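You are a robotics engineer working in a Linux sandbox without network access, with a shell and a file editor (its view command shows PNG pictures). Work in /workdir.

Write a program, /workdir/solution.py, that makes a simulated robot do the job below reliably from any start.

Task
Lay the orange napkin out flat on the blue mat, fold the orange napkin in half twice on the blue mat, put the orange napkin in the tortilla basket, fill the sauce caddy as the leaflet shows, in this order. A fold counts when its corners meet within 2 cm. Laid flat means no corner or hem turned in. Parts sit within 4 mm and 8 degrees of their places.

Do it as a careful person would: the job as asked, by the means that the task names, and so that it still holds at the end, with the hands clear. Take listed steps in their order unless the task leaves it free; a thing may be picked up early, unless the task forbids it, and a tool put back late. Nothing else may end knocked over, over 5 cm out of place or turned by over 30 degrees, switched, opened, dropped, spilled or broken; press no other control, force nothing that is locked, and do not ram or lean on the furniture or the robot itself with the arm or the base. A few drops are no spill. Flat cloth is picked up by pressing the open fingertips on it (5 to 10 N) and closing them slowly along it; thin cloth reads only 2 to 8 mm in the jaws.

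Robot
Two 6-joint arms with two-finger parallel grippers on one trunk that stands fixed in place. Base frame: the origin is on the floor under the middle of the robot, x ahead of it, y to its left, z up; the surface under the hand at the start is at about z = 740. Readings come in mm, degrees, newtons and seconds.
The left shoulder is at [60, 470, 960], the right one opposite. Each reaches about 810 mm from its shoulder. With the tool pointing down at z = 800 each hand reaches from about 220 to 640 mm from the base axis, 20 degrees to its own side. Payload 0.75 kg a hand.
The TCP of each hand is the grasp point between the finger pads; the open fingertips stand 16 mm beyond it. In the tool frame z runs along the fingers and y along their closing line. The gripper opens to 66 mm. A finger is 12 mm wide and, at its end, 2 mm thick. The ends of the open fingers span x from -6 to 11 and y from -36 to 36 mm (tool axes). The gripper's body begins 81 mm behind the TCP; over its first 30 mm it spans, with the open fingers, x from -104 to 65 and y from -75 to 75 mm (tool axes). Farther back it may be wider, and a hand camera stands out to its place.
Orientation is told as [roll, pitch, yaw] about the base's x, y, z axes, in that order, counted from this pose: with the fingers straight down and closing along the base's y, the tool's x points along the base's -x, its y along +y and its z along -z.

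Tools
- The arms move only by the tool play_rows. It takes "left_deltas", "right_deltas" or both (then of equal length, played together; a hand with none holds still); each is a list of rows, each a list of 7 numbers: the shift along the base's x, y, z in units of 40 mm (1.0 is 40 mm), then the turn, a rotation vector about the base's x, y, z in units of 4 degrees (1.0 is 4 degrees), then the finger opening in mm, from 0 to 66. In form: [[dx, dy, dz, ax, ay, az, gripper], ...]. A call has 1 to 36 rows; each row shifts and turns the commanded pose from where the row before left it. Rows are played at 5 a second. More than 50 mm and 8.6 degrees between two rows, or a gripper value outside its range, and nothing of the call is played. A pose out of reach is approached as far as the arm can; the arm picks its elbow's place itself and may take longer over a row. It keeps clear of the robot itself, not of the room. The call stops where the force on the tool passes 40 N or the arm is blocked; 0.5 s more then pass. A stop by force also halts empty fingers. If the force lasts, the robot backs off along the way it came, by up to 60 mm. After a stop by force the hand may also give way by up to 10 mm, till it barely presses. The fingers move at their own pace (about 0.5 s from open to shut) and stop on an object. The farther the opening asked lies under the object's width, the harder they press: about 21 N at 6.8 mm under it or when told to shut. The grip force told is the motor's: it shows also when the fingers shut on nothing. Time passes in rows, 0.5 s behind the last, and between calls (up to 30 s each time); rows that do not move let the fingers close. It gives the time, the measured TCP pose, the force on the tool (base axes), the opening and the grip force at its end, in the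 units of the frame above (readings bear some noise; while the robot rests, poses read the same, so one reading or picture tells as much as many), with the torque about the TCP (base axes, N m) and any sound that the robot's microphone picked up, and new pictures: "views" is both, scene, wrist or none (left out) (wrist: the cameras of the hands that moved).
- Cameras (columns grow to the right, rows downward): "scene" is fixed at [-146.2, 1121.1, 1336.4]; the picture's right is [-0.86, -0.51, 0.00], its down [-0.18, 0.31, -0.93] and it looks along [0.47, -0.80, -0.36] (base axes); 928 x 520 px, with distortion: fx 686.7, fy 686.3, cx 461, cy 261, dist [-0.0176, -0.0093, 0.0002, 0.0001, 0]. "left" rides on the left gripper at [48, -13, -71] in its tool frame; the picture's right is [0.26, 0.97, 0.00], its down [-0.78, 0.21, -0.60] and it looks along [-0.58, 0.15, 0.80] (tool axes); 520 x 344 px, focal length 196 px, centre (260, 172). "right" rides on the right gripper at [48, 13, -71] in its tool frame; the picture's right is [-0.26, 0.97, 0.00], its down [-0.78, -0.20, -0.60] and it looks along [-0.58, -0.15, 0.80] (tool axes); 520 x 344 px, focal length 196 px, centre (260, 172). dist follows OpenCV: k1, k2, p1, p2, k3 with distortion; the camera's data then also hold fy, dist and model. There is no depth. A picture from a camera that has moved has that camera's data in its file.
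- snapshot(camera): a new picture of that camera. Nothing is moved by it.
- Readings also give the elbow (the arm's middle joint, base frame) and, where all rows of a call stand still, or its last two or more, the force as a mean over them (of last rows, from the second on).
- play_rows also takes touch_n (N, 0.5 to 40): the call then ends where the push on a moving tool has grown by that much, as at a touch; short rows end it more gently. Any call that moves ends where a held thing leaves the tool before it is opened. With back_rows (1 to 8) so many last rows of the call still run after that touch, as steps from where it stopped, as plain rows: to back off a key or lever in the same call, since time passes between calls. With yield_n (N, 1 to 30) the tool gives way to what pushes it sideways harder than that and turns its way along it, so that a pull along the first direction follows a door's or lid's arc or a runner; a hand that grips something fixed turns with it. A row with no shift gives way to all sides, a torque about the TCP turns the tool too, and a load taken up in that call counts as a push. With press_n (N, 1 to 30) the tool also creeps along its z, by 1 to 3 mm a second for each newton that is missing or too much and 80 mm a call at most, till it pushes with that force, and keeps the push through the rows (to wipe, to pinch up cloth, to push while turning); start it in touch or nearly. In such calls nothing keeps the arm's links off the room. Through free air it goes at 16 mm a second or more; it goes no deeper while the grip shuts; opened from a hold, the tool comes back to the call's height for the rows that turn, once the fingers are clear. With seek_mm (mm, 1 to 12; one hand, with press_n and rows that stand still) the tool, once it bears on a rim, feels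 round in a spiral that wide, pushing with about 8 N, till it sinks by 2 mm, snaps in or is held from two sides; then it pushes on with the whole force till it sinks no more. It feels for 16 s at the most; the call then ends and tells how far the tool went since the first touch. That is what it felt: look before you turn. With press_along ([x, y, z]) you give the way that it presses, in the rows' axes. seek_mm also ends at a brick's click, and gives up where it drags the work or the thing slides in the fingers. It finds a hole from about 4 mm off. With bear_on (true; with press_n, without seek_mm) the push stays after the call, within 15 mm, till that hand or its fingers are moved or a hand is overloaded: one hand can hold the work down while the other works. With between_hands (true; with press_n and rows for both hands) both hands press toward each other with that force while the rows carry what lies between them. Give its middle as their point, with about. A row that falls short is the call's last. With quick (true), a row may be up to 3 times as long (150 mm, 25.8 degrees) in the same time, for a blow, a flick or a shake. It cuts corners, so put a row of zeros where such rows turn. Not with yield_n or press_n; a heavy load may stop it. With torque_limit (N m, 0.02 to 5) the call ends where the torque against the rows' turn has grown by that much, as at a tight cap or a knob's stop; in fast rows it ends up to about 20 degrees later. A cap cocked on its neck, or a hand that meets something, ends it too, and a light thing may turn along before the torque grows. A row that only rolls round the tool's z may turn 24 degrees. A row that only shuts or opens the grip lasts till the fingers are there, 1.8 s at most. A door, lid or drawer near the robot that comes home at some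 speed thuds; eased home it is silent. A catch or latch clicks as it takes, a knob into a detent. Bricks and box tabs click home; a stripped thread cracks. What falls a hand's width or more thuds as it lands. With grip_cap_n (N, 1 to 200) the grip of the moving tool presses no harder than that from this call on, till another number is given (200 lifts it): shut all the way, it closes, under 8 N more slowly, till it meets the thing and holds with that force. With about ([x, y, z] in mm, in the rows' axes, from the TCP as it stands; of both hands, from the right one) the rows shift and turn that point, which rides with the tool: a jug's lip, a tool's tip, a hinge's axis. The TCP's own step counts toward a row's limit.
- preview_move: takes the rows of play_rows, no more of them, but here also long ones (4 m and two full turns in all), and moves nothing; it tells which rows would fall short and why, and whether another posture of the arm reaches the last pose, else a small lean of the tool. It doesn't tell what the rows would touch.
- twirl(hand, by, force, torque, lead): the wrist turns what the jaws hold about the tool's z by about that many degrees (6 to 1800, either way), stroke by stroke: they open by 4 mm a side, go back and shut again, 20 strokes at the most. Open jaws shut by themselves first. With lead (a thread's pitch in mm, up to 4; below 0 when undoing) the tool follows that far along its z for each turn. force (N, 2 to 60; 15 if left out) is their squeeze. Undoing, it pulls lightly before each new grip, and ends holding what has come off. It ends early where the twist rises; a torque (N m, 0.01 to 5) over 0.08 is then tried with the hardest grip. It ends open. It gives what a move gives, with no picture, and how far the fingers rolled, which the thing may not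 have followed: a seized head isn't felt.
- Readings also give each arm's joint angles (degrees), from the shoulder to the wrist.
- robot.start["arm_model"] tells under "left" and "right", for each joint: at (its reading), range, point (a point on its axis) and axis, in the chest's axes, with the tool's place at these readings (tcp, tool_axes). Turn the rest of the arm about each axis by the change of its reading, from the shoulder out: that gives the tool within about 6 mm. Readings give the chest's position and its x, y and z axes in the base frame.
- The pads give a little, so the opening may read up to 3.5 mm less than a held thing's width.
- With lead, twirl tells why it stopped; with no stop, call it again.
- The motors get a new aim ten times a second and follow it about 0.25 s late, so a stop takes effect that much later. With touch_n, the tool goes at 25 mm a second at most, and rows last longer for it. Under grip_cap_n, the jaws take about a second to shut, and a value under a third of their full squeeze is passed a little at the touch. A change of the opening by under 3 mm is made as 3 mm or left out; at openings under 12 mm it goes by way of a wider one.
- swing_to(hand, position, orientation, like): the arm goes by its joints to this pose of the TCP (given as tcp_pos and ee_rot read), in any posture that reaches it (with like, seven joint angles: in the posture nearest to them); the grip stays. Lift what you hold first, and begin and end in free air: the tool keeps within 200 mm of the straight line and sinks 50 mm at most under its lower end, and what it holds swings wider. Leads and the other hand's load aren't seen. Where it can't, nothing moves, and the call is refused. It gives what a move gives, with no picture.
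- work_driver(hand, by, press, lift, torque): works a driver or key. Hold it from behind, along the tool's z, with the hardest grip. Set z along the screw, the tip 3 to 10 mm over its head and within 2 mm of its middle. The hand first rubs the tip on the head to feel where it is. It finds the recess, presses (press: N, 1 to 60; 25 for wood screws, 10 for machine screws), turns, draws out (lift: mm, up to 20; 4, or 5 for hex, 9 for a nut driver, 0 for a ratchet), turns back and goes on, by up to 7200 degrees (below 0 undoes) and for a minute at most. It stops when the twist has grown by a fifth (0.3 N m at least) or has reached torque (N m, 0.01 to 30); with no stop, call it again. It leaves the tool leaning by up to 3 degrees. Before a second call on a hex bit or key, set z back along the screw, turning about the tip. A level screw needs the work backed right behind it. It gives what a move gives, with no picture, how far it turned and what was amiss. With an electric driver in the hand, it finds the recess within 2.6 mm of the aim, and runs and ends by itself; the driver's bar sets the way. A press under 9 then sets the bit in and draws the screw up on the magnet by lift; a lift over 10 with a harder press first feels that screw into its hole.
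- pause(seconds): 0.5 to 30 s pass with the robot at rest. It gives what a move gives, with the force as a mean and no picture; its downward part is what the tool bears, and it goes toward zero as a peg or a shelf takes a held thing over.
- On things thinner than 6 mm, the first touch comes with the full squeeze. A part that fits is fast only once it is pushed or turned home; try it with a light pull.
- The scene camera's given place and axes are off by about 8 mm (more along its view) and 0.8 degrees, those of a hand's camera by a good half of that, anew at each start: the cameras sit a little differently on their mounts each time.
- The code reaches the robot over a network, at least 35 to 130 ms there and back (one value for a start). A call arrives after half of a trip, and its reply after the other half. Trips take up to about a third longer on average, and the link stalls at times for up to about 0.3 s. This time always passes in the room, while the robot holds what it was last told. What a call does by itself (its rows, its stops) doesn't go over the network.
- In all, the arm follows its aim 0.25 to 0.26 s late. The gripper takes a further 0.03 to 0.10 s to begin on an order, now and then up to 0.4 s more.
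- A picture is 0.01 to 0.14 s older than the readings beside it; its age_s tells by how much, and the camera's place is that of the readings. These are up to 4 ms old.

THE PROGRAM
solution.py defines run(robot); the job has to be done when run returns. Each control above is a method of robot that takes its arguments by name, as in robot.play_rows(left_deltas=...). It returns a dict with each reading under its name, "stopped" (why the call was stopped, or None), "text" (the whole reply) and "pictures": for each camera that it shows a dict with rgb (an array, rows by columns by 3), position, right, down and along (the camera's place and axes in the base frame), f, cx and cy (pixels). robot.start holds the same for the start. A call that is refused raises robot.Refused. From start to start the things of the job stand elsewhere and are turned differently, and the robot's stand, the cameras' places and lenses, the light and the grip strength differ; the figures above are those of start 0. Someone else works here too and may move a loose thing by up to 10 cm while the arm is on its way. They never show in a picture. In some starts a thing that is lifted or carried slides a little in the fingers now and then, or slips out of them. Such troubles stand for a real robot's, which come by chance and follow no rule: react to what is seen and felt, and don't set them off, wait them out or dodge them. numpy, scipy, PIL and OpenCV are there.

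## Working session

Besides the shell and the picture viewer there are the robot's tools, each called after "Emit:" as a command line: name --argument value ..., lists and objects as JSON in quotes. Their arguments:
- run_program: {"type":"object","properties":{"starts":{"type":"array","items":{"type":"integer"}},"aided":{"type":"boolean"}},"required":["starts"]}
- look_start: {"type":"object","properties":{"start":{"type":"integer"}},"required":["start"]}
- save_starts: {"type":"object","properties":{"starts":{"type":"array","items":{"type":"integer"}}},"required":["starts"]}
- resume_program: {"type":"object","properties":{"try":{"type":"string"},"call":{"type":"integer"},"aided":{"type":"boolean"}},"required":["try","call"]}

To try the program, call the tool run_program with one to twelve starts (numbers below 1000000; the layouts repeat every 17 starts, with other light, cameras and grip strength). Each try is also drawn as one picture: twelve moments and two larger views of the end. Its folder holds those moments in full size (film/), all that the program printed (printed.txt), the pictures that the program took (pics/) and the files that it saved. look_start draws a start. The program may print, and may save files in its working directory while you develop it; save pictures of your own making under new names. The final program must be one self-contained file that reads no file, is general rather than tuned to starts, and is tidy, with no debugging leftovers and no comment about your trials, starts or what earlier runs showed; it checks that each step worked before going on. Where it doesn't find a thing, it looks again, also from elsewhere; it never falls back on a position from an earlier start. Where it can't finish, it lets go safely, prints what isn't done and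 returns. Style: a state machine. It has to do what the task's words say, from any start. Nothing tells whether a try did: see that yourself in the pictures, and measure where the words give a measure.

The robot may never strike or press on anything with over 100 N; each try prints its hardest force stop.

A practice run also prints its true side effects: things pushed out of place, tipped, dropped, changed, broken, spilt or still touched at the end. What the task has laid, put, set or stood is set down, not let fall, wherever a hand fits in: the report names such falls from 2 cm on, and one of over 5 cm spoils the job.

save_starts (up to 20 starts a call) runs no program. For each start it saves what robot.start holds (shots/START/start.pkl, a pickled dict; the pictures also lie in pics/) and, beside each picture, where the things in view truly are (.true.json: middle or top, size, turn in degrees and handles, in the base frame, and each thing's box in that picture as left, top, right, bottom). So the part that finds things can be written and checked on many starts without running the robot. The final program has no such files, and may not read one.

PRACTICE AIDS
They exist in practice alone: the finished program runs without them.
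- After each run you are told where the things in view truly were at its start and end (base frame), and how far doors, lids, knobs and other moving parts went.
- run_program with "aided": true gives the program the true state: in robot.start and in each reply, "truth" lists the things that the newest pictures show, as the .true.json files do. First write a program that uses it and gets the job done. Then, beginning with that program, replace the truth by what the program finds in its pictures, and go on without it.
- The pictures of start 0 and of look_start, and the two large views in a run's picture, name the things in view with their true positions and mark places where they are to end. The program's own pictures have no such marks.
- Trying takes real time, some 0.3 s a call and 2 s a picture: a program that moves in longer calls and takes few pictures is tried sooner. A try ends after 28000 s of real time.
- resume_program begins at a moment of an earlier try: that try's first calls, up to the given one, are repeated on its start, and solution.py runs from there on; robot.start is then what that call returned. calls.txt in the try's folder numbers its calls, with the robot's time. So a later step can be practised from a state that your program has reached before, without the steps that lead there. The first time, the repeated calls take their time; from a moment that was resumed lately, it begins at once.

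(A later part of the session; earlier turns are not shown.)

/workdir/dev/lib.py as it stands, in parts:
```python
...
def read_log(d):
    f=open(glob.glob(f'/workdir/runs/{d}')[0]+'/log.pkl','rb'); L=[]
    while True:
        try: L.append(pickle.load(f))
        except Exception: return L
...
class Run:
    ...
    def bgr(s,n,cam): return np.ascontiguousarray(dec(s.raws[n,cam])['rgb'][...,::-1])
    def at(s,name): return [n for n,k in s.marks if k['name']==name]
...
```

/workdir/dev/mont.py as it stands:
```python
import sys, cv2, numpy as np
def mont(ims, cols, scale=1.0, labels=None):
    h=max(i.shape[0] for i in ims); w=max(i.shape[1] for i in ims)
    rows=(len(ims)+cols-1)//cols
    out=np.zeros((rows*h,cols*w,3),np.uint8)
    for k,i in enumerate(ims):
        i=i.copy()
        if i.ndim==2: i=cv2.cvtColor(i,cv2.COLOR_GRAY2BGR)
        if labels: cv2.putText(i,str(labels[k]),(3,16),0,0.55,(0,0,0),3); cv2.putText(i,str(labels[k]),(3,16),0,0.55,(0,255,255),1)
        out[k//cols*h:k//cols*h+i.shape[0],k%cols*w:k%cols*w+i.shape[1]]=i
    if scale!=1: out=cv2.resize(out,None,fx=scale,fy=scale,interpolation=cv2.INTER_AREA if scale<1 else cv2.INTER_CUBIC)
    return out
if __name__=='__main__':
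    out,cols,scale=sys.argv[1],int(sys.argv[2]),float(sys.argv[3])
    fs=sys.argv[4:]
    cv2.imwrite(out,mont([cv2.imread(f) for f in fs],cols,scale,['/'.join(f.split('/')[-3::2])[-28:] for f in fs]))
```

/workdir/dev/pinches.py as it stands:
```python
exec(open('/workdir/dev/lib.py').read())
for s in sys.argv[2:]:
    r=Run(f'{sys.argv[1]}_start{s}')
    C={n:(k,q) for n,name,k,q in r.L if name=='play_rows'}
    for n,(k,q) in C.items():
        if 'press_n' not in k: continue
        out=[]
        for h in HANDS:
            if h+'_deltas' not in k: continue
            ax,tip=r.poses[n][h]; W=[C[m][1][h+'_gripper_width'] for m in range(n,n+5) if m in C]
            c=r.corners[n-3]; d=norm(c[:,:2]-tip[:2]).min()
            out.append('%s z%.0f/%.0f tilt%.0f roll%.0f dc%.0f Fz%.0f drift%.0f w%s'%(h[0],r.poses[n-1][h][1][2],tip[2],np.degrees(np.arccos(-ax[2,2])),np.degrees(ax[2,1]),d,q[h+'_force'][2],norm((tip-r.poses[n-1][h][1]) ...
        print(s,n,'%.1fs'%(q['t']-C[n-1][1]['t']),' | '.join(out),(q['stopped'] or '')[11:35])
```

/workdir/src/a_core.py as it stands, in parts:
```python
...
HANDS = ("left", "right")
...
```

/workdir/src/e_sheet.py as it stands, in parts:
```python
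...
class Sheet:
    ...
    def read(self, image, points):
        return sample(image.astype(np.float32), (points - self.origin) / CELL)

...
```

```bash
cd /workdir; cat runs/018_start0/dev.txt | cut -c1-220 | head -120; ls runs/018_start0; ls runs/018_start0/pics | head -5
```

```text
1 play_ w4 t 2.4   l [334 145 975] [  0  10 -45] F[0 0 2] w66.0 r [ 334 -196  974] [ 0 10 45] F[ 1 -1  2] w66.0 C [[530,439,758],[594,327,742],[627,339,783],[661,456,741]] 0.29 
2 snaps w1 t None {'camera': 'left'}  C [[530,439,758],[594,327,742],[627,339,783],[661,456,741]] 0.29 
3 snaps w2 t None {'camera': 'right'}  C [[530,439,758],[594,327,742],[627,339,783],[661,456,741]] 0.29 
4 play_ w4 t 4.8   l [399 138 903] [  0   0 -92] F[ 0 -1  1] w66.0 r [ 401 -198  916] [ 0  0 92] F[ 0 -1  1] w66.0 C [[530,439,758],[594,327,742],[627,339,783],[661,456,741]] 0.29 
5 snaps w1 t None {'camera': 'left'}  C [[530,439,758],[594,327,742],[627,339,783],[661,456,741]] 0.29 
6 snaps w1 t None {'camera': 'right'}  C [[530,439,758],[594,327,742],[627,339,783],[661,456,741]] 0.29 
7 play_ w4 t 7.1   l [396 113 893] [  0 -27 -51] F[ 3 -3  0] w66.0 r [ 399 -175  915] [  0 -28  51] F[4 2 0] w66.0 C [[530,439,758],[594,327,742],[627,339,783],[661,456,741]] 0.29 
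8 snaps w2 t None {'camera': 'left'}  C [[530,439,758],[594,327,742],[627,339,783],[661,456,741]] 0.29 
9 snaps w1 t None {'camera': 'right'}  C [[530,439,758],[594,327,742],[627,339,783],[661,456,741]] 0.29 
10 play_ w4 t 9.2   l [292 149 853] [  0 -11 -48] F[ 2 -3 -1] w66.0 r [ 299 -165  919] [-1 -5 41] F[-2 -2  0] w66.0 C [[530,439,758],[594,327,742],[627,339,783],[661,456,741]] 0.29 
11 snaps w1 t None {'camera': 'left'}  C [[530,439,758],[594,327,742],[627,339,783],[661,456,741]] 0.29 
12 snaps w1 t None {'camera': 'right'}  C [[530,439,758],[594,327,742],[627,339,783],[661,456,741]] 0.29 
13 play_ w4 t 11.6   l [ 310  107 1044] [ 1 15 -5] F[-4  5 -3] w66.0 r [ 312 -148 1043] [-1 14  4] F[-4 -4 -2] w66.0 C [[530,439,758],[594,327,742],[627,339,783],[661,456,741]] 0.29 
14 snaps w1 t None {'camera': 'left'}  C [[530,439,758],[594,327,742],[627,339,783],[661,456,741]] 0.29 
15 snaps w1 t None {'camera': 'right'}  C [[530,439,758],[594,327,742],[627,339,783],[661,456,741]] 0.29 
16 play_ w7 t 15.7   l [519 195 973] [  -2   -6 -100] F[-6  4 -2] w66.0 r [ 538 -419  996] [  3 -16 110] F[-6 -1 -3] w66.0 C [[530,439,758],[594,327,742],[627,339,783],[661,456,741]] 0.29 
17 snaps w2 t None {'camera': 'left'}  C [[530,439,758],[594,327,742],[627,339,783],[661,456,741]] 0.29 
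18 snaps w2 t None {'camera': 'right'}  C [[530,439,758],[594,327,742],[627,339,783],[661,456,741]] 0.29 
== cal {'mat': [442.6, -23.0, 0.4]} C[[530,439,758],[594,327,742],[627,339,783],[661,456,741]] P[35,122,129,132,139,145] o0.29
19 play_ w8 t 20.5   l [ 492  345 1001] [  3  12 -14] F[ 6 -3  1] w66.0 r [ 333 -328 1031] [ 3 -3 66] F[4 2 1] w66.0 C [[530,439,758],[594,327,742],[627,339,783],[661,456,741]] 0.29 
   miss {'r': [2.3, 2.8, 4.8]}
20 snaps w1 t None {'camera': 'left'}  C [[530,439,758],[594,327,742],[627,339,783],[661,456,741]] 0.29 
== heap {'area': 29.3} C[[530,439,758],[594,327,742],[627,339,783],[661,456,741]] P[35,122,129,132,139,145] o0.29
== one {'side': 'left', 'xy': [545.4, 406.3]} C[[530,439,758],[594,327,742],[627,339,783],[661,456,741]] P[35,122,129,132,139,145] o0.29
21 play_ w7 t 23.2   l [539 408 779] [0 1 6] F[0 0 1] w42.2 r [ 330 -332 1028] [ 4 -4 65] F[2 1 1] w66.0 C [[531,439,758],[594,327,742],[627,339,783],[661,456,741]] 0.29 
   miss {'l': [-2.9, 3.8, 4.1]}
22 play_ w10 t 24.4   l [541 404 762] [1 1 5] F[-4  1  1] w42.2 C [[527,439,750],[594,327,742],[626,340,782],[661,456,741]] 0.29 
23 play_ w29 t 28.1 {'press_n': 6.0, 'press_along': [0, 0, -1]}  l [547 401 758] [0 0 5] F[-1  0  7] w4.1 C [[529,414,748],[589,330,742],[627,342,780],[661,456,741]] 0.27 
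24 play_ w13 t 29.1   l [542 402 771] [1 1 4] F[ 2  1 -2] w3.7 C [[528,421,742],[585,333,741],[627,344,781],[661,456,741]] 0.28 
   miss {'l': [-5.3, 0.8, -11.4]}
25 play_ w18 t 30.8   l [550 401 915] [1 1 6] F[-1 -1 -3] w3.7 C [[544,415,870],[558,403,832],[527,308,741],[609,413,741]] 0.18 
   miss {'l': [6.9, -1.2, -0.1]}
26 play_ w30 t 33.4   l [ 445  122 1188] [  1 -25 -43] F[-4  5 -6] w3.7 C [[463,124,1148],[475,107,1115],[467,94,959],[480,64,1022]] 0.09 
   miss {'l': [8.2, -4.5, 3.7]}
27 play_ w62 t 38.5   l [561 110 763] [  2  -8 -44] F[-7  5  1] w3.7 C [[553,102,742],[516,62,746],[394,-1,743],[446,-44,743]] 0.3 
   miss {'l': [0.7, -4.7, -2.8]}
28 play_ w21 t 41.3   l [560 113 794] [  2  -8 -44] F[ 5 -3 -2] w35.7 C [[553,101,742],[515,62,745],[394,-1,743],[446,-44,743]] 0.31 
   miss {'l': [-2.0, 3.7, -8.6]}
29 play_ w5 t 44.5   l [ 388  156 1046] [ -2  -4 -98] F[ 4 -3  2] w65.6 r [ 382 -186 1035] [  4  -4 100] F[-5 -3 -2] w66.0 C [[553,101,742],[515,62,745],[394,-1,743],[446,-44,743]] 0.31 
   miss {'l': [4.1, -7.0, 10.2]}
30 snaps w2 t None {'camera': 'left'}  C [[553,101,742],[515,62,745],[394,-1,743],[446,-44,743]] 0.31 
31 snaps w1 t None {'camera': 'right'}  C [[553,101,742],[515,62,745],[394,-1,743],[446,-44,743]] 0.31 
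== look {'area': 30.7, 'sides': [159.3, 223.8, 91.7, 235.1], 'blunt': [4.6, 4.4, 17.2, 10.6], 'hem': [0.2, 1.0, 0.0, 0.1, 0.4, 0.0, 0.1, 0.0], 'flat': False, 'placed': False} C[[553,101,742],[515,62,745],[394,-1,743],[44
== two {'a': [596.5, 82.1], 'b': [481.3, -52.5], 'hem': 38.0, 'psi': 40.3, 'cost': 5.1, 'edge': False, 'way': 1} C[[553,101,742],[515,62,745],[394,-1,743],[446,-44,743]] P[54,67,126,136,180,189] o0.31
32 play_ w13 t 49.4   l [582  85 771] [  3 -23  -5] F[-4  3  2] w35.7 r [468 -70 770] [  3 -23  76] F[0 0 2] w36.0 C [[553,101,742],[515,62,743],[394,-1,743],[446,-46,743]] 0.31 
   miss {'l': [-2.0, 3.0, -2.6], 'r': [-4.5, -2.6, -5.0]}
33 play_ w10 t 50.4   l [584  81 763] [  0 -24  -5] F[ 6 -5  3] w35.7 r [473 -68 763] [  4 -23  75] F[-5 -3  2] w36.0 C [[553,101,742],[515,61,743],[394,-1,743],[447,-47,743]] 0.31 
34 play_ w50 t 54.1 {'press_n': 6.0, 'press_along': [0, 0, -1]}  l [589  79 763] [ -1 -25  -4] F[ 2 -2  9] w8.5 r [479 -64 762] [  3 -24  76] F[-4 -3  9] w2.0 C [[556,103,742],[514,62,743],[393,-2,743],[446,-50,743]] 0.2
35 play_ w17 t 55.1   l [579  80 766] [  0 -23  -5] F[ 4 -5 -2] w3.7 r [476 -68 769] [  4 -23  75] F[ 5  5 -3] w2.0 C [[552,100,742],[507,63,743],[393,-3,743],[442,-53,743]] 0.28 
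   miss {'l': [-11.1, 1.7, -22.3], 'r': [-3.4, -4.4, -18.7]}
36 play_ w26 t 56.4   l [584  78 867] [-12 -19  -2] F[ 0 -1 -4] w3.1 r [472 -69 868] [-10 -18  78] F[ 3  2 -2] w1.7 C [[580,83,813],[529,81,743],[393,-6,743],[478,-65,797]] 0.23 
   miss {'l': [2.7, -4.1, -5.8]}
37 play_ w36 t 59.0   l [ 327   88 1141] [-34  -1  37] F[ 2 -1  0] w3.1 r [ 320  -81 1127] [-29 -18 123] F[ 1  0 -3] w1.7 C [[325,65,1092],[302,73,995],[289,-15,920],[336,-69,1058]] 0.13 
   miss {'l': [13.4, 1.2, 18.3], 'r': [9.6, 7.0, 8.8]}
38 play_ w7 t 60.0   l [ 326   91 1143] [-35  -1  37] F[ 2 -5  3] w3.1 r [ 319  -84 1129] [-29 -18 123] F[3 3 2] w1.7 C [[324,68,1093],[307,78,998],[311,-10,922],[336,-70,1060]] 0.11 
39 play_ w11 t 61.8 {'touch_n': 4} stopped in row 6 (left hand): the force on the tool changed by as much as was asked; the commanded pose now lies on the row's line, as far along as the tool got l [ 318  105 1142] [-35 
== taut {'span': 182.7} C[[320,86,1093],[308,104,991],[310,-27,921],[325,-83,1066]] P[22,58,113,131,169,188] o0.11
40 play_ w47 t 66.6   l [528  89 763] [-34  -9  38] F[-7  4  6] w3.4 r [533 -98 758] [-32  -7 118] F[-5 -2  3] w1.7 C [[496,72,742],[400,105,747],[342,-64,743],[493,-81,749]] 0.43 
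   miss {'l': [-5.4, -6.8, 1.4]}
== down {} C[[496,72,742],[400,105,747],[342,-64,743],[493,-81,749]] P[102,152,153,179,205,208] o0.43
41 play_ w21 t 69.4   l [531  95 793] [-33  -9  38] F[ 3 -3 -2] w36.4 r [ 529 -102  784] [-30  -7 117] F[ 1  2 -3] w35.7 C [[496,78,743],[401,105,748],[342,-64,743],[491,-88,748]] 0.45 
   miss {'l': [2.6, 6.3, -10.5], 'r': [-3.3, -4.5, -14.3]}
42 play_ w9 t 74.6   l [ 391  155 1047] [ -6  -3 -98] F[ 0  2 -3] w66.0 r [ 391 -181 1052] [  2  -4 100] F[ 1 -1 -2] w66.0 C [[496,78,743],[401,105,748],[342,-64,743],[491,-88,748]] 0.45 
   miss {'l': [6.5, -8.1, 10.9], 'r': [12.0, 7.5, 16.2]}
43 snaps w2 t None {'camera': 'left'}  C [[496,78,743],[401,105,748],[342,-64,743],[491,-88,748]] 0.45 
44 snaps w1 t None {'camera': 'right'}  C [[496,78,743],[401,105,748],[342,-64,743],[491,-88,748]] 0.45 
== look {'area': 45.3, 'sides': [172.2, 217.7, 220.3, 202.2], 'blunt': [14.1, 15.6, 3.1, 16.1], 'hem': [1.0, 0.9, 0.9, 1.0, 0.0, 0.0, 0.0, 0.3], 'flat': False, 'placed': True} C[[496,78,743],[401,105,748],[342,-64,743],[
== two {'a': [411.5, 94.1], 'b': [346.3, -55.3], 'hem': 170.0, 'psi': 21.2, 'cost': 1.3, 'edge': True, 'way': 1} C[[496,78,743],[401,105,748],[342,-64,743],[491,-88,748]] P[99,151,166,179,209,213] o0.45
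45 play_ w7 t 78.1   l [401  99 776] [  -1  -18 -110] F[ 1 -1  2] w33.0 r [332 -72 775] [  2 -22  67] F[0 0 2] w32.6 C [[496,78,743],[401,105,748],[342,-64,743],[491,-88,748]] 0.45 
   miss {'r': [-6.9, 0.4, 1.0]}
46 play_ w8 t 79.3   l [403  98 761] [  -2  -17 -110] F[-3  3  2] w33.0 r [343 -74 761] [  2 -22  66] F[-3 -3  2] w32.6 C [[496,78,743],[401,105,748],[341,-70,742],[491,-88,748]] 0.45 
   miss {'r': [4.2, -1.0, 0.0]}
47 play_ w22 t 82.1 {'press_n': 6.0, 'press_along': [0, 0, -1]}  l [416  90 761] [  -2  -17 -110] F[-7  6  8] w1.4 r [354 -73 760] [  2 -22  67] F[-6 -3  9] w2.4 C [[496,78,743],[416,89,757],[337,-70,745],[491,-90,746]] 
48 play_ w9 t 83.0   l [417  94 774] [  -3  -17 -109] F[ 1  0 -2] w1.4 r [358 -81 773] [  3 -21  66] F[ 2  2 -4] w2.0 C [[496,78,743],[416,92,770],[338,-80,759],[491,-90,746]] 0.43 
   miss {'l': [-0.1, 4.0, -12.2], 'r': [4.0, -8.9, -12.8]}
49 play_ w16 t 85.1   l [418  95 875] [  33  -15 -114] F[ 4 -3 -2] w1.4 r [360 -83 872] [ -9 -32  70] F[ 3  2 -2] w2.0 C [[495,78,743],[419,93,874],[339,-81,859],[490,-94,744]] 0.43 
   miss {'l': [8.4, -0.1, 3.1], 'r': [2.7, 1.9, 2.4]}
50 play_ w15 t 87.3   l [ 314   74 1125] [ 21 -28 -94] F[ 1 -1 -3] w1.4 r [ 317  -77 1117] [-17 -28  94] F[-1  0 -3] w2.0 C [[294,80,857],[313,71,1123],[312,-90,1110],[329,-103,825]] 0.18 
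   miss {'l': [3.2, -6.8, 0.9], 'r': [5.7, 8.8, -2.0]}
51 play_ w6 t 88.2   l [ 315   75 1128] [ 21 -28 -94] F[ 2 -4  2] w1.4 r [ 320  -81 1120] [-17 -29  94] F[2 4 2] w2.0 C [[286,78,861],[314,72,1126],[316,-94,1113],[304,-93,827]] 0.16 
52 play_ w28 t 92.8 {'touch_n': 4} stopped in row 17 (right hand): the held thing left the tool; the commanded pose is now the measured one l [ 317  163 1131] [ 22 -28 -94] F[1 0 0] w1.4 r [ 319 -167 1123] [-18 -29  94] 
== taut {'span': 315.8} C[[334,151,862],[317,160,1130],[286,-19,903],[338,161,743]] P[11,19,21,177,182,187] o0.16
53 play_ w42 t 97.7   l [533 148 763] [ -1   1 -89] F[-8  4  2] w1.4 r [ 533 -154  765] [ 4  0 90] F[-7 -5  2] w0.7 C [[301,150,743],[532,147,760],[311,120,749],[259,175,740]] 0.47 
   miss {'l': [-6.2, -3.7, -1.8], 'r': [-4.7, 2.4, -2.4]}
== down {} C[[301,150,743],[532,147,760],[311,120,749],[259,175,740]] P[32,49,76,223,231,274] o0.47
54 play_ w12 t 100.2   l [581 150 788] [  4  -3 -89] F[ 4 -3 -3] w30.3 r [ 577 -156  787] [-3 -4 90] F[10  5 -1] w29.9 C [[301,150,743],[546,150,752],[312,120,749],[259,175,740]] 0.47 
   miss {'l': [3.6, 1.1, -10.8], 'r': [-0.3, -1.0, -12.7]}
55 play_ w6 t 103.4   l [ 391  155 1048] [  0  -3 -98] F[ 4 -4  2] w66.0 r [ 386 -181 1049] [  3  -5 100] F[4 4 2] w66.0 C [[301,150,743],[546,150,752],[312,120,749],[259,175,740]] 0.47 
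   miss {'l': [7.3, -8.4, 12.2], 'r': [6.9, 7.2, 12.9]}
56 snaps w1 t None {'camera': 'left'}  C [[301,150,743],[546,150,752],[312,120,749],[259,175,740]] 0.47 
57 snaps w1 t None {'camera': 'right'}  C [[301,150,743],[546,150,752],[312,120,749],[259,175,740]] 0.47 
== look {'area': 69.8, 'sides': [217.5, 385.3, 66.8, 371.9], 'blunt': [14.4, 1.5, 20.9, 12.1], 'hem': [0.0, 0.0, 0.0, 0.3, 0.0, 0.8, 0.1, 0.0], 'flat': False, 'placed': False} C[[301,150,743],[546,150,752],[312,120,749],
== two {'a': [527.5, 156.7], 'b': [300.9, 83.9], 'hem': 78.0, 'psi': 68.5, 'cost': 4.1, 'edge': False, 'way': 1} C[[301,150,743],[546,150,752],[312,120,749],[259,175,740]] P[32,49,76,236,245,288] o0.47
58 play_ w8 t 108.4   l [518 160 774] [3 1 3] F[0 0 2] w36.0 C [[301,150,743],[546,150,752],[312,120,749],[259,175,740]] 0.47 
   miss {'l': [-3.6, 3.8, -0.1]}
59 play_ w8 t 111.8   r [297  69 777] [ 2 -4 87] F[1 2 2] w35.7 C [[301,150,743],[545,150,752],[312,119,750],[259,175,740]] 0.47 
60 play_ w8 t 112.9   l [519 158 761] [1 1 2] F[-3  3  1] w36.0 r [301  66 762] [ 3 -3 85] F[-2 -5  4] w35.7 C [[301,150,743],[544,149,750],[314,120,748],[259,175,740]] 0.46 
   miss {'r': [3.8, -4.4, -0.9]}
61 play_ w41 t 118.3 {'press_n': 6.0, 'press_along': [0, 0, -1]}  l [520 150 759] [0 0 2] F[-2  0  8] w1.7 r [305  68 762] [ 3 -4 84] F[1 0 8] w2.0 C [[301,150,743],[538,151,761],[314,121,747],[260,175,740]] 0.43 
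62 play_ w9 t 119.3   l [517 158 767] [2 2 2] F[ 1  0 -3] w1.7 r [302  62 764] [ 4 -2 84] F[ 1  2 -2] w2.0 C [[302,150,743],[535,159,768],[312,112,743],[261,176,740]] 0.43 
   miss {'l': [-4.0, 7.9, -17.5], 'r': [-3.2, -7.1, -23.2]}
63 play_ w12 t 120.7   l [523 156 872] [1 1 3] F[ 0  0 -2] w1.7 r [300  64 876] [ 1 -3 86] F[ 1  0 -3] w2.0 C [[317,140,795],[539,155,875],[296,45,797],[263,177,741]] 0.34 
   miss {'l': [5.3, -1.7, -2.8]}
64 play_ w21 t 123.3   ('right', 'row 10: joint 5 at its end (1 is at the shoulder); short by 5.0 mm and 1.0 degrees') l [ 326  106 1148] [ 0 -3 62] F[-4  7 -5] w1.7 r [ 317  -99 1143] [  3  -5 155] F[-4 -4 -4] w1.7 C [[
   miss {'l': [8.1, -4.1, 22.0], 'r': [2.6, 12.5, 15.6]}
65 play_ w7 t 124.5   l [ 327  106 1138] [-1 -3 63] F[ 4 -7  5] w1.7 r [ 318 -100 1133] [  1  -5 155] F[5 7 4] w1.7 C [[258,54,904],[331,115,1143],[361,-120,1061],[270,-133,960]] 0.2 
   miss {'l': [1.0, -3.6, -10.5], 'r': [1.9, 2.9, -8.9]}
66 play_ w20 t 127.2 {'touch_n': 4} stopped in row 11 (left hand): the force on the tool changed by as much as was asked; the commanded pose now lies on the row's line, as far along as the tool got l [ 318  142 1139] [-1
== taut {'span': 268.5} C[[294,82,902],[325,151,1143],[359,-115,1063],[284,-165,935]] P[76,90,207,247,268,319] o0.23
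67 play_ w38 t 132.2   l [536 130 760] [ 1 -2 72] F[-5  2  1] w1.7 r [ 529 -131  763] [  1  -3 150] F[-9 -4  2] w2.0 C [[274,78,743],[540,144,764],[533,-112,747],[389,-138,748]] 0.71 
   miss {'l': [-3.6, -4.8, -4.8], 'r': [-5.4, 3.8, -3.4]}
== down {} C[[274,78,743],[540,144,764],[533,-112,747],[389,-138,748]] P[146,245,256,274,320,321] o0.71
68 play_ w14 t 134.5   l [539 136 793] [ 1 -1 72] F[ 9 -7 -1] w35.7 r [ 532 -136  794] [  2  -3 150] F[ 0  0 -2] w36.0 C [[274,78,743],[544,149,749],[538,-108,746],[389,-139,745]] 0.77 
   miss {'l': [2.7, 6.0, -6.9], 'r': [2.3, -5.5, -9.6]}
69 play_ w10 t 140.3   l [ 390  157 1047] [ -5   0 -98] F[ 5 -4  1] w65.6 r [ 387 -179 1049] [  3  -3 100] F[5 3 2] w66.0 C [[274,78,743],[544,149,749],[538,-108,746],[389,-139,745]] 0.77 
   miss {'l': [5.9, -5.5, 10.5], 'r': [7.8, 8.8, 13.2]}
70 snaps w1 t None {'camera': 'left'}  C [[274,78,743],[544,149,749],[538,-108,746],[389,-139,745]] 0.77 
71 snaps w1 t None {'camera': 'right'}  C [[274,78,743],[544,149,749],[538,-108,746],[389,-139,745]] 0.77 
== look {'area': 77.0, 'sides': [224.9, 253.2, 289.0, 283.0], 'blunt': [4.5, 14.4, 17.9, 3.2], 'hem': [1.0, 1.0, 0.3, 0.3, 0.2, 1.0, 0.9, 1.0], 'flat': False, 'placed': True} C[[274,78,743],[544,149,749],[538,-108,746],[
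== two {'a': [543.9, 141.3], 'b': [297.9, 77.0], 'hem': 254.0, 'psi': 74.9, 'cost': 1.5, 'edge': True, 'way': 1} C[[274,78,743],[544,149,749],[538,-108,746],[389,-139,745]] P[152,246,257,279,323,327] o0.77
calls.txt
dev.txt
film
film.png
log.pkl
pics
printed.txt
solution.py
000_left.json
000_left.png
000_right.json
000_right.png
000_scene.json
```

```bash
cd /workdir; python3 dev/pinches.py 018 0 1 2 3 4 5 6 7 12 13 14 15 | cut -c1-200 | sed 's/tilt/t/g; s/roll/r/g; s/drift/d/g' | grep -E "0\.0" | head -70; grep -h "passed\|40 N\|blocked" runs/018_start*/dev.txt | cut -c1-330 | head
```

```text
1 93 3.1s l z746/745 t12 r1 dc40 Fz3 d6 w[7.4, 0.0, 0.0, 36.0] | r z746/745 t6 r0 dc33 Fz4 d2 w[7.4, 2.2, 2.2, 36.2] row 8 (right hand): the 
1 94 6.4s l z745/745 t12 r2 dc43 Fz8 d2 w[0.0, 0.0, 36.0, 66.1] | r z745/745 t7 r1 dc34 Fz8 d2 w[2.2, 2.2, 36.2, 66.1] 
1 102 2.2s l z745/744 t0 r-0 dc23 Fz4 d4 w[22.0, 0.0, 0.0, 36.0] | r z748/746 t12 r0 dc34 Fz2 d2 w[21.1, 1.8, 1.8, 35.8] row 6 (right hand): the 
1 103 2.6s l z744/744 t1 r0 dc25 Fz6 d4 w[0.0, 0.0, 36.0, 36.0] | r z746/746 t13 r1 dc36 Fz6 d3 w[1.8, 1.8, 35.8, 65.9] 
2 76 4.7s l z748/748 t26 r1 dc31 Fz8 d8 w[1.7, 1.7, 35.7, 65.7] | r z745/745 t6 r1 dc19 Fz9 d5 w[0.0, 0.0, 35.9, 65.9] 
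2 84 3.8s l z747/747 t19 r0 dc27 Fz8 d5 w[1.9, 1.7, 35.7, 65.7] | r z745/745 t6 r1 dc25 Fz7 d3 w[0.0, 0.0, 35.9, 65.9] 
2 92 4.4s l z746/745 t7 r0 dc32 Fz7 d6 w[0.0, 0.0, 35.9, 65.9] | r z747/747 t13 r-0 dc31 Fz9 d5 w[2.1, 1.9, 35.9, 65.9] 
3 48 2.8s l z746/743 t0 r-0 dc24 Fz8 d8 w[3.6, 1.4, 36.4, 65.9] | r z747/744 t6 r0 dc20 Fz7 d16 w[0.0, 0.0, 36.0, 65.9] 
3 56 13.0s l z747/744 t6 r-0 dc33 Fz7 d8 w[0.0, 0.0, 36.0, 65.9] | r z747/745 t18 r-1 dc22 Fz8 d6 w[1.8, 1.8, 35.6, 65.9] 
4 76 2.7s l z747/746 t18 r-0 dc19 Fz3 d14 w[0.0, 0.0, 35.8, 65.9] | r z747/747 t19 r-0 dc35 Fz7 d12 w[4.8, 4.8, 35.5, 65.6] 
4 97 2.7s l z746/746 t18 r-0 dc4 Fz7 d12 w[1.9, 1.6, 35.8, 65.6] | r z749/745 t19 r2 dc20 Fz6 d8 w[0.0, 0.0, 35.8, 65.9] 
5 48 2.8s l z746/746 t24 r-0 dc27 Fz9 d16 w[0.6, 0.0, 0.0, 36.0] | r z747/747 t30 r-0 dc24 Fz8 d11 w[1.7, 1.7, 1.7, 35.7] 
5 70 2.8s l z746/746 t26 r-1 dc23 Fz6 d6 w[0.0, 0.0, 36.0, 36.0] | r z744/744 t0 r0 dc41 Fz8 d15 w[2.1, 2.1, 36.1, 65.9] 
6 49 3.1s l z745/746 t13 r-1 dc30 Fz1 d6 w[7.8, 0.0, 0.0, 35.9] | r z746/746 t7 r2 dc23 Fz3 d7 w[7.0, 3.0, 3.0, 35.9] row 8 (right hand): the 
6 50 11.2s l z746/745 t14 r-2 dc34 Fz8 d5 w[0.0, 0.0, 35.9, 65.9] | r z746/746 t7 r2 dc21 Fz8 d3 w[3.0, 3.0, 35.9, 65.9] 
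6 120 2.7s l z749/748 t38 r2 dc29 Fz6 d3 w[2.2, 2.2, 2.2, 30.3] | r z746/746 t13 r-2 dc22 Fz5 d8 w[5.2, 1.9, 1.9, 30.0] 
6 135 2.8s r z747/746 t12 r1 dc66 Fz7 d16 w[1.9, 1.9, 1.9, 30.0] 
7 48 8.5s l z746/746 t13 r-0 dc46 Fz7 d6 w[7.3, 7.3, 36.4, 36.4] | r z749/748 t38 r0 dc25 Fz9 d8 w[0.0, 0.0, 35.9, 66.0] 
7 71 2.8s l z750/750 t44 r-2 dc18 Fz5 d6 w[0.0, 0.0, 35.9, 66.0] | r z746/745 t18 r0 dc11 Fz8 d12 w[1.8, 1.8, 35.9, 65.8] 
12 61 2.8s l z748/747 t24 r-0 dc14 Fz10 d15 w[0.0, 0.0, 36.0, 66.1] | r z742/742 t2 r1 dc23 Fz4 d7 w[1.6, 1.6, 35.6, 65.7] 
12 82 2.8s l z747/746 t19 r1 dc12 Fz5 d6 w[0.0, 36.0] | r z746/744 t1 r-1 dc11 Fz7 d8 w[2.7, 35.6] 
13 76 2.1s l z748/746 t31 r0 dc27 Fz0 d7 w[21.9, 2.4, 2.4, 36.5] | r z746/746 t0 r-0 dc24 Fz2 d3 w[21.9, 0.0, 0.0, 35.9] row 6 (right hand): the 
13 77 7.2s l z746/746 t32 r1 dc27 Fz8 d4 w[2.4, 2.4, 36.5, 36.5] | r z746/744 t2 r-2 dc28 Fz8 d6 w[0.0, 0.0, 35.9, 65.9] 
14 23 10.0s l z747/745 t38 r1 dc69 Fz8 d8 w[7.1, 2.2, 2.2, 2.2] 
14 98 13.3s l z748/743 t6 r-0 dc26 Fz7 d4 w[2.7, 2.7, 35.6, 35.6] | r z755/749 t6 r-0 dc56 Fz7 d2 w[0.0, 0.0, 36.0, 65.9] 
114 play_ w8 t 228.7  stopped in row 11 (left hand): the force on the tool passed its limit at 40 N (the readings are from after the stop); the commanded pose is now the measured one l [285 164 758] [4 2 6] F[ 0 -2  2] w0.0 C [[250,157,743],[256,128,750],[254,136,747],[315,108,750]] 0.26 
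68 play_ w40 t 129.3  stopped in row 21 (left hand): the force on the tool passed its limit at 48 N (the readings are from after the stop) (hand on the other arm); the commanded pose is now the measured one l [513  71 760] [ 24 -22 -91] F[-13  18   5] w1.3 r [503 -58 764] [-28 -21  98] F[-12 -14   5] w2.2 C [[234,57,753],[512,64
143 play_ w13 t 304.4  stopped in row 14 (left hand): the force on the tool passed its limit at 45 N (the readings are from after the stop); the commanded pose is now the measured one l [335 121 756] [ 5 -1 -2] F[0 0 6] w0.0 C [[267,-7,741],[332,85,743],[285,93,747],[332,111,743]] 0.31 
```

```bash
cd /workdir; awk '/== look/ && /flat.: True/ {p=1} p' runs/018_start6/dev.txt | sed 's/ 0\.[0-9]* *$//' | cut -c1-250 | grep -v snaps | tail -62
```

```text
   miss {'l': [5.8, -8.4, 1.7], 'r': [4.2, 7.5, -1.0]}
== f1 {'area': 46.4, 'sides': [290.2, 147.3, 291.1, 150.1], 'blunt': [5.6, 9.3, 3.8, 2.4], 'hem': [0.0, 0.3, 0.9, 1.0, 0.0, 0.9, 0.8, 0.9], 'flat': False, 'placed': False} C[[318,-206,743],[334,83,743],[314,73,760],[313,-193,757]] P[14,22,266,277,279
127 play_ w6 t 269.6   l [279  43 778] [  3  -5 -91] F[ 2 -1  1] w0.0 r [ 285 -177  779] [-2 -5 96] F[0 0 3] w0.0 C [[318,-206,743],[334,83,743],[314,73,760],[313,-193,757]]
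   miss {'l': [-5.2, 0.6, 3.5], 'r': [-4.7, 0.3, 4.4]}
128 play_ w7 t 272.4   l [293  42 756] [  0  -4 -92] F[-17  16  14] w0.0 r [ 294 -178  756] [ 2 -4 96] F[-23 -14  27] w0.0 C [[318,-206,743],[334,83,743],[315,73,759],[313,-193,757]]
   miss {'l': [-27.5, -1.4, -0.1], 'r': [-22.9, -1.6, 0.2]}
129 play_ w6 t 273.8   l [306  46 790] [  2  -4 -90] F[ 2 -3 -2] w0.0 r [ 302 -180  792] [ 0 -5 94] F[ 1  0 -2] w0.0 C [[318,-206,743],[334,83,743],[315,73,760],[313,-193,757]]
   miss {'l': [26.2, 3.9, -6.0], 'r': [21.7, -1.5, -4.1]}
130 play_ w5 t 276.6   l [ 438  102 1039] [  2  -2 -99] F[-7  7 -3] w65.9 r [ 438 -224 1036] [  0  -4 103] F[-4 -2 -1] w65.9 C [[318,-206,743],[334,83,743],[315,73,760],[313,-193,757]]
   miss {'l': [7.1, -7.3, 4.2], 'r': [7.6, 6.9, 0.8]}
== f1j {'area': 46.2, 'sides': [287.9, 146.9, 291.0, 150.0], 'blunt': [4.8, 7.9, 3.7, 2.3], 'hem': [0.1, 0.3, 0.9, 1.0, 0.0, 0.9, 1.0, 0.9], 'flat': False, 'placed': False} C[[318,-206,743],[334,83,743],[315,73,760],[313,-193,757]] P[14,21,266,277,27
133 play_ w8 t 281.3   l [ 347  331 1036] [  4  -3 -65] F[ 4 -2  1] w65.9 r [ 376 -196  776] [ -4 -12   5] F[1 1 1] w33.7 C [[318,-206,743],[334,83,743],[315,73,760],[313,-193,757]]
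   miss {'l': [1.2, 0.6, 8.2]}
134 play_ w7 t 282.4   r [ 376 -193  762] [ -1 -12   6] F[1 1 2] w33.7 C [[318,-206,743],[334,83,743],[315,74,759],[314,-192,758]]
135 play_ w20 t 285.2 {'press_n': 6.0, 'press_along': [0, 0, -1]}  r [ 381 -178  762] [ -1 -13   5] F[-1 -5  7] w1.9 C [[320,-206,743],[334,83,743],[314,69,763],[328,-184,767]]
== pinched {'a': [378.9, -196.4]} C[[320,-206,743],[334,83,743],[314,69,763],[328,-184,767]] P[23,24,253,267,275,289] o0.46
136 play_ w31 t 288.8   r [375  73 763] [ 7 -6  4] F[-4 -9  8] w1.9 C [[271,-54,741],[333,84,743],[283,76,748],[324,82,747]]
   miss {'r': [-0.1, 1.9, -5.2]}
137 play_ w8 t 289.6   r [375  73 763] [ 8 -6  4] F[5 8 2] w1.9 C [[271,-53,741],[333,84,743],[283,77,748],[324,83,747]]
   miss {'r': [-0.2, 2.2, -5.0]}
== over {} C[[271,-53,741],[333,84,743],[283,77,748],[324,83,747]] P[9,41,50,131,146,150] o0.3
138 play_ w25 t 292.1   r [368 128 784] [ 20 -14   2] F[ 2  3 -3] w30.0 C [[267,-7,741],[332,85,743],[285,94,746],[332,113,743]]
   miss {'r': [-3.0, -2.6, -15.3]}
139 play_ w8 t 296.6   l [ 433  107 1031] [  1  -1 -99] F[-6  8 -3] w65.9 r [ 440 -224 1056] [  3  -4 103] F[ 0 -1 -2] w65.9 C [[267,-7,741],[332,85,743],[285,94,746],[332,113,743]]
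   miss {'l': [1.9, -2.6, -4.5], 'r': [8.4, 7.4, 20.7]}
== f2 {'area': 46.6, 'sides': [253.0, 259.6, 138.0, 294.0], 'blunt': [1.1, 0.9, 20.1, 11.0], 'hem': [0.0, 0.0, 0.0, 0.0, 0.0, 0.0, 0.4, 0.1], 'flat': False, 'placed': False} C[[267,-7,741],[332,85,743],[285,94,746],[332,113,743]] P[28,48,51,103,113,1
142 play_ w8 t 301.2   l [326 143 781] [ 4 -2 -3] F[0 0 1] w0.0 r [ 343 -328 1032] [-2 -4 68] F[3 2 2] w65.9 C [[267,-7,741],[332,85,743],[285,94,746],[332,113,743]]
   miss {'l': [-3.1, 2.0, 5.7], 'r': [-1.4, -1.3, 4.8]}
143 play_ w13 t 304.4  stopped in row 14 (left hand): the force on the tool passed its limit at 45 N (the readings are from after the stop); the commanded pose is now the measured one l [335 121 756] [ 5 -1 -2] F[0 0 6] w0.0 C [[267,-7,741],[332,85,7
   miss {'l': [6.6, 46.5, -0.5]}
144 play_ w6 t 305.8   l [336 135 794] [ 5 -1 -2] F[ 3 -4 -3] w0.0 C [[267,-7,741],[332,85,743],[285,94,747],[331,114,743]]
== jogy {} C[[267,-7,741],[332,85,743],[285,94,747],[331,114,743]] P[29,48,50,103,113,137] o0.31
145 play_ w9 t 310.5   l [244  42 776] [  1   1 -89] F[-1  0  1] w0.0 r [ 345 -324 1024] [ 0 -4 69] F[-2  1  0] w65.9 C [[267,-7,741],[332,85,743],[285,94,747],[331,114,743]]
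   miss {'l': [2.5, -3.1, 1.4], 'r': [0.3, 3.1, -3.2]}
146 play_ w2 t 311.6   ('left', "row 3: the arm would meet the robot's body; short by 7.0 mm and 1.0 degrees") l [243  43 764] [  2   1 -90] F[ 1 -1  1] w0.0 C [[267,-7,741],[332,85,743],[285,94,747],[331,114,743]]
147 play_ w2 t 312.6   ('left', "row 2: the arm would meet the robot's body; short by 7.0 mm and 0.0 degrees") l [243  43 763] [  2   1 -91] F[0 0 1] w0.0 C [[267,-7,741],[332,85,743],[285,94,747],[331,114,743]]
148 play_ w3 t 313.4   ('left', "row 1: the arm would meet the robot's body; short by 5.0 mm and 0.0 degrees") l [244  44 762] [  2   1 -91] F[-1  0  1] w0.0 C [[267,-7,741],[332,85,743],[285,94,747],[331,114,743]]
149 play_ w1 t 314.2   ('left', "row 1: the arm would meet the robot's body; short by 7.0 mm and 0.0 degrees") l [244  44 762] [  2   1 -91] F[0 2 1] w0.0 C [[267,-7,741],[332,85,743],[285,94,747],[331,114,743]]
   miss {'l': [-57.8, -1.2, 5.8]}
   miss {'l': [-57.8, -1.2, 5.8]}
   miss {'l': [-57.8, -1.2, 5.8]}
   miss {'l': [-57.8, -1.2, 5.8]}
150 play_ w3 t 315.6   l [227  48 795] [  2   2 -90] F[ 0 -1 -3] w0.0 C [[267,-7,741],[332,85,743],[285,94,747],[331,114,743]]
   miss {'l': [-3.6, 4.7, -7.6]}
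151 play_ w6 t 318.5   l [ 436  101 1037] [  1  -3 -98] F[-7  6 -4] w65.9 r [ 432 -233 1036] [  0  -3 103] F[-5 -2 -2] w65.9 C [[267,-7,741],[332,85,743],[285,94,747],[331,114,743]]
   miss {'l': [4.9, -8.7, 1.9]}
== f2j {'area': 46.0, 'sides': [270.6, 260.1, 137.8, 294.2], 'blunt': [0.9, 0.0, 20.6, 10.6], 'hem': [0.0, 0.0, 0.0, 0.0, 0.0, 0.0, 0.3, 0.1], 'flat': False, 'placed': False} C[[267,-7,741],[332,85,743],[285,94,747],[331,114,743]] P[29,48,50,103,113,
154 play_ w12 t 323.2   l [313 -38 775] [ 3 -3 -2] F[ 1 -2  1] w34.0 r [ 345 -326 1030] [-2 -4 68] F[3 2 2] w65.9 C [[266,-7,741],[332,85,743],[285,94,747],[331,114,743]]
   miss {'l': [-3.3, -2.5, -0.5]}
155 play_ w5 t 324.2   l [317 -34 763] [ 1 -3 -1] F[ 3 -8  2] w34.0 C [[265,0,743],[332,85,743],[285,93,749],[331,114,743]]
156 play_ w18 t 326.9 {'press_n': 6.0, 'press_along': [0, 0, -1]}  l [320 -24 762] [ 0 -4 -1] F[ 3 -8  7] w1.9 C [[267,9,745],[332,85,743],[286,92,751],[331,114,743]]
== pinched3 {} C[[267,9,745],[332,85,743],[286,92,751],[331,114,743]] P[29,47,50,85,100,123] o0.3
157 play_ w42 t 332.0   l [394 455 943] [4 0 7] F[-4 -1  0] w1.9 C [[331,436,901],[385,335,765],[380,270,746],[329,346,746]]
   miss {'l': [2.8, 5.3, -1.3]}
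== hung {} C[[331,436,901],[385,335,765],[380,270,746],[329,346,746]] P[57,65,90,92,115,173] o0.26
158 play_ w28 t 335.6   l [420 233 768] [ 2 -2  6] F[-3  3  2] w1.9 C [[353,230,754],[393,326,758],[382,267,746],[330,346,746]]
   miss {'l': [3.4, 2.0, -2.3]}
== down3 {} C[[353,230,754],[393,326,758],[382,267,746],[330,346,746]] P[47,60,66,95,104,118] o0.24
159 play_ w9 t 337.5   l [421 231 805] [ 2 -2  6] F[ 0  1 -3] w39.6 C [[347,233,754],[393,324,759],[381,266,746],[330,343,746]]
160 play_ w5 t 340.5   l [ 282  376 1011] [  3   9 -25] F[ 3 -2  1] w65.9 r [ 345 -325 1026] [-1 -4 68] F[0 0 0] w65.9 C [[347,233,754],[393,324,759],[381,266,746],[330,343,746]]
   miss {'l': [8.2, -1.4, 9.8]}
== end {} C[[347,233,754],[393,324,759],[381,266,746],[330,343,746]] P[47,59,66,92,102,111] o0.24
```

```bash
cd /workdir; ls runs | tr '\n' ' '; python3 - <<'E'
exec(open('/workdir/dev/lib.py').read())
r=Run('018_start6')
ks=[k for k in r.raws if k[1] in HANDS and k[0]>118]
print(ks)
n=r.at('f1j')[0]
ims=[cv2.resize(r.bgr(*k)[40:300,60:460],None,fx=2,fy=2,interpolation=cv2.INTER_CUBIC) for k in ks if n-1<=k[0]<=n]
cv2.imwrite('tmp/a.png',np.hstack(ims))
E
ls runs/018_start6/film; ls runs/016_start8/pics runs/017_start8/pics | grep png | tr '\n' ' '
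```

```text
002_start0 003_start1 003_start13 003_start7 003_start9 004_start0 004_start1 004_start10 004_start11 004_start2 004_start3 004_start4 004_start5 004_start8 004_start9 005_start0 005_start1 005_start10 005_start11 005_start2 005_start3 005_start4 005_start5 005_start6 005_start7 005_start8 005_start9 006_start8 007_start8 008_start8 009_start8 010_start8 011_start8 012_start8 013_start8 014_start8 015_start8 016_start8 017_start8 018_start0 018_start1 018_start12 018_start13 018_start14 018_start15 018_start2 018_start3 018_start4 018_start5 018_start6 018_start7 [(125, 'left'), (126, 'right'), (131, 'left'), (132, 'right'), (140, 'left'), (141, 'right'), (152, 'left'), (153, 'right'), (161, 'left')]
00_0s.png
01_21s.png
02_44s.png
03_63s.png
04_88s.png
05_118s.png
06_142s.png
07_171s.png
08_214s.png
09_252s.png
10_297s.png
11_341s.png
056_left.png 056_right.png 068_left.png 068_right.png 076_right.png 078_left.png 078_right.png 086_scene.png 089_left.png 091_scene.png 056_left.png 056_right.png 068_left.png 068_right.png 076_right.png 078_left.png 078_right.png 086_scene.png 089_left.png 090_scene.png 
```

View /workdir/tmp/a.png

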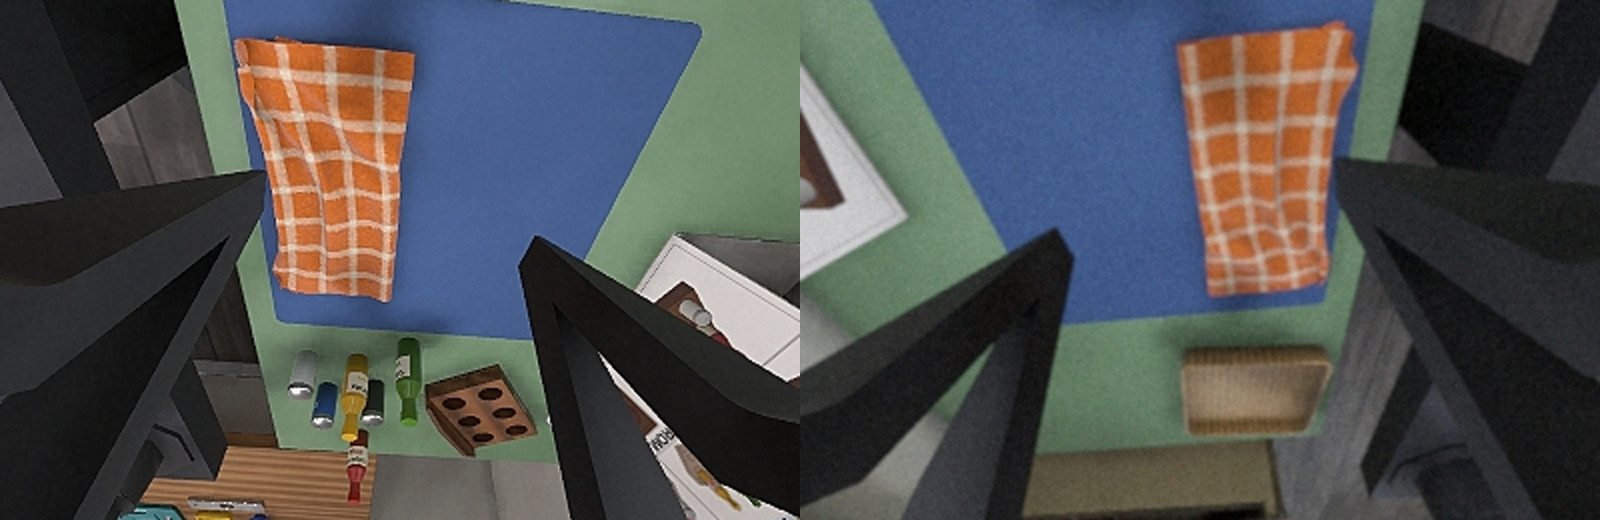

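```bash
cd /workdir; python3 - <<'E'
exec(open('/workdir/dev/lib.py').read())
from collections import defaultdict
S=defaultdict(list)
for d in sorted(os.listdir('runs')):
    if d[:3] not in('004','005','018'): continue
    L=read_log(d); C=[(n,k,q) for n,name,k,q in L if name=='play_rows']
    for i,(n,k,q) in enumerate(C):
        if 'press_n' not in k or 'press_n' in C[i-1][1]: continue
        j=i
        while j+1<len(C) and 'press_n' in C[j+1][1]: j+=1
        for h in HANDS:
            if h+'_deltas' not in k: continue
            w0=k[h+'_deltas'][0][6]; w=[C[m][2][h+'_gripper_width'] for m in range(j,min(j+2,len(C)))]
            S[d[:3],round(w0),k['press_n'],len(k[h+'_deltas'])].append(min(w))
for k,v in sorted(S.items()): v=np.array(v); print(k,len(v),'miss',(v<0.4).sum(),'single',((v>=.4)&(v<1.65)).sum(),'double',((v>=1.65)&(v<2.6)).sum(),'more',(v>=2.6).sum())
E
grep -n "def pinch" -A22 runs/005_start0/solution.py | head -60
```

```text
('004', 40, 6, 9) 17 miss 3 single 3 double 8 more 3
('005', 36, 6.0, 11) 70 miss 12 single 8 double 45 more 5
('005', 40, 6.0, 11) 10 miss 1 single 1 double 3 more 5
('018', 33, 6.0, 11) 60 miss 8 single 12 double 34 more 6
('018', 34, 6.0, 11) 5 miss 0 single 2 double 3 more 0
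('018', 36, 6.0, 11) 76 miss 10 single 4 double 44 more 18
('018', 42, 6.0, 11) 12 miss 0 single 0 double 4 more 8
('018', 58, 6.0, 11) 1 miss 0 single 1 double 0 more 0
767:    def pinch(self, spots, stances, opening=40.0, force=6.0, z=MAT_Z):
768-        """Press the open fingertips on the cloth and close them; true if all hands hold it."""
769-        rig = self.rig
770-        goals = {side: (at(xy, z), stances[side][2]) for side, (xy, _) in spots.items()}
771-        rig.move({side: [self.over(side, tip, axes, 890, opening), pose(tip + 45 * UP, axes),
772-                         pose(tip + 18 * UP, pace=20)] for side, (tip, axes) in goals.items()})
773-        rig.move({side: pose(tip + 5 * UP, axes, pace=7) for side, (tip, axes) in goals.items()})
774-        grips = [opening] * 4 + list(np.linspace(opening, 0, 6)[1:]) + [0, 0]
775-        rows = [[0.002 * (-1) ** k, 0, 0, 0, 0, 0, grip] for k, grip in enumerate(grips)]
776-        rig.play({side: rows for side in goals}, press_n=force, press_along=[0, 0, -1])
777-        self.headings = {side: stances[side][1] for side in goals}
778-        return self.holding()
779-
780-    def holding(self):
781-        return all(self.rig.arms[side].width > 0.4 for side in self.headings)
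782-
783-    def carry(self, path, least=0.0, **options):
784-        """Take the held cloth through ({hand: point}, pace) waypoints; true if it is still held."""
785-        ways = {side: [] for side in self.headings}
786-        for tips, pace in path:
787-            axes = self.room.carrying(tips, self.headings, least)
788-            for side in ways:
789-                ways[side].append(pose(tips[side], axes[side], pace=pace))
```

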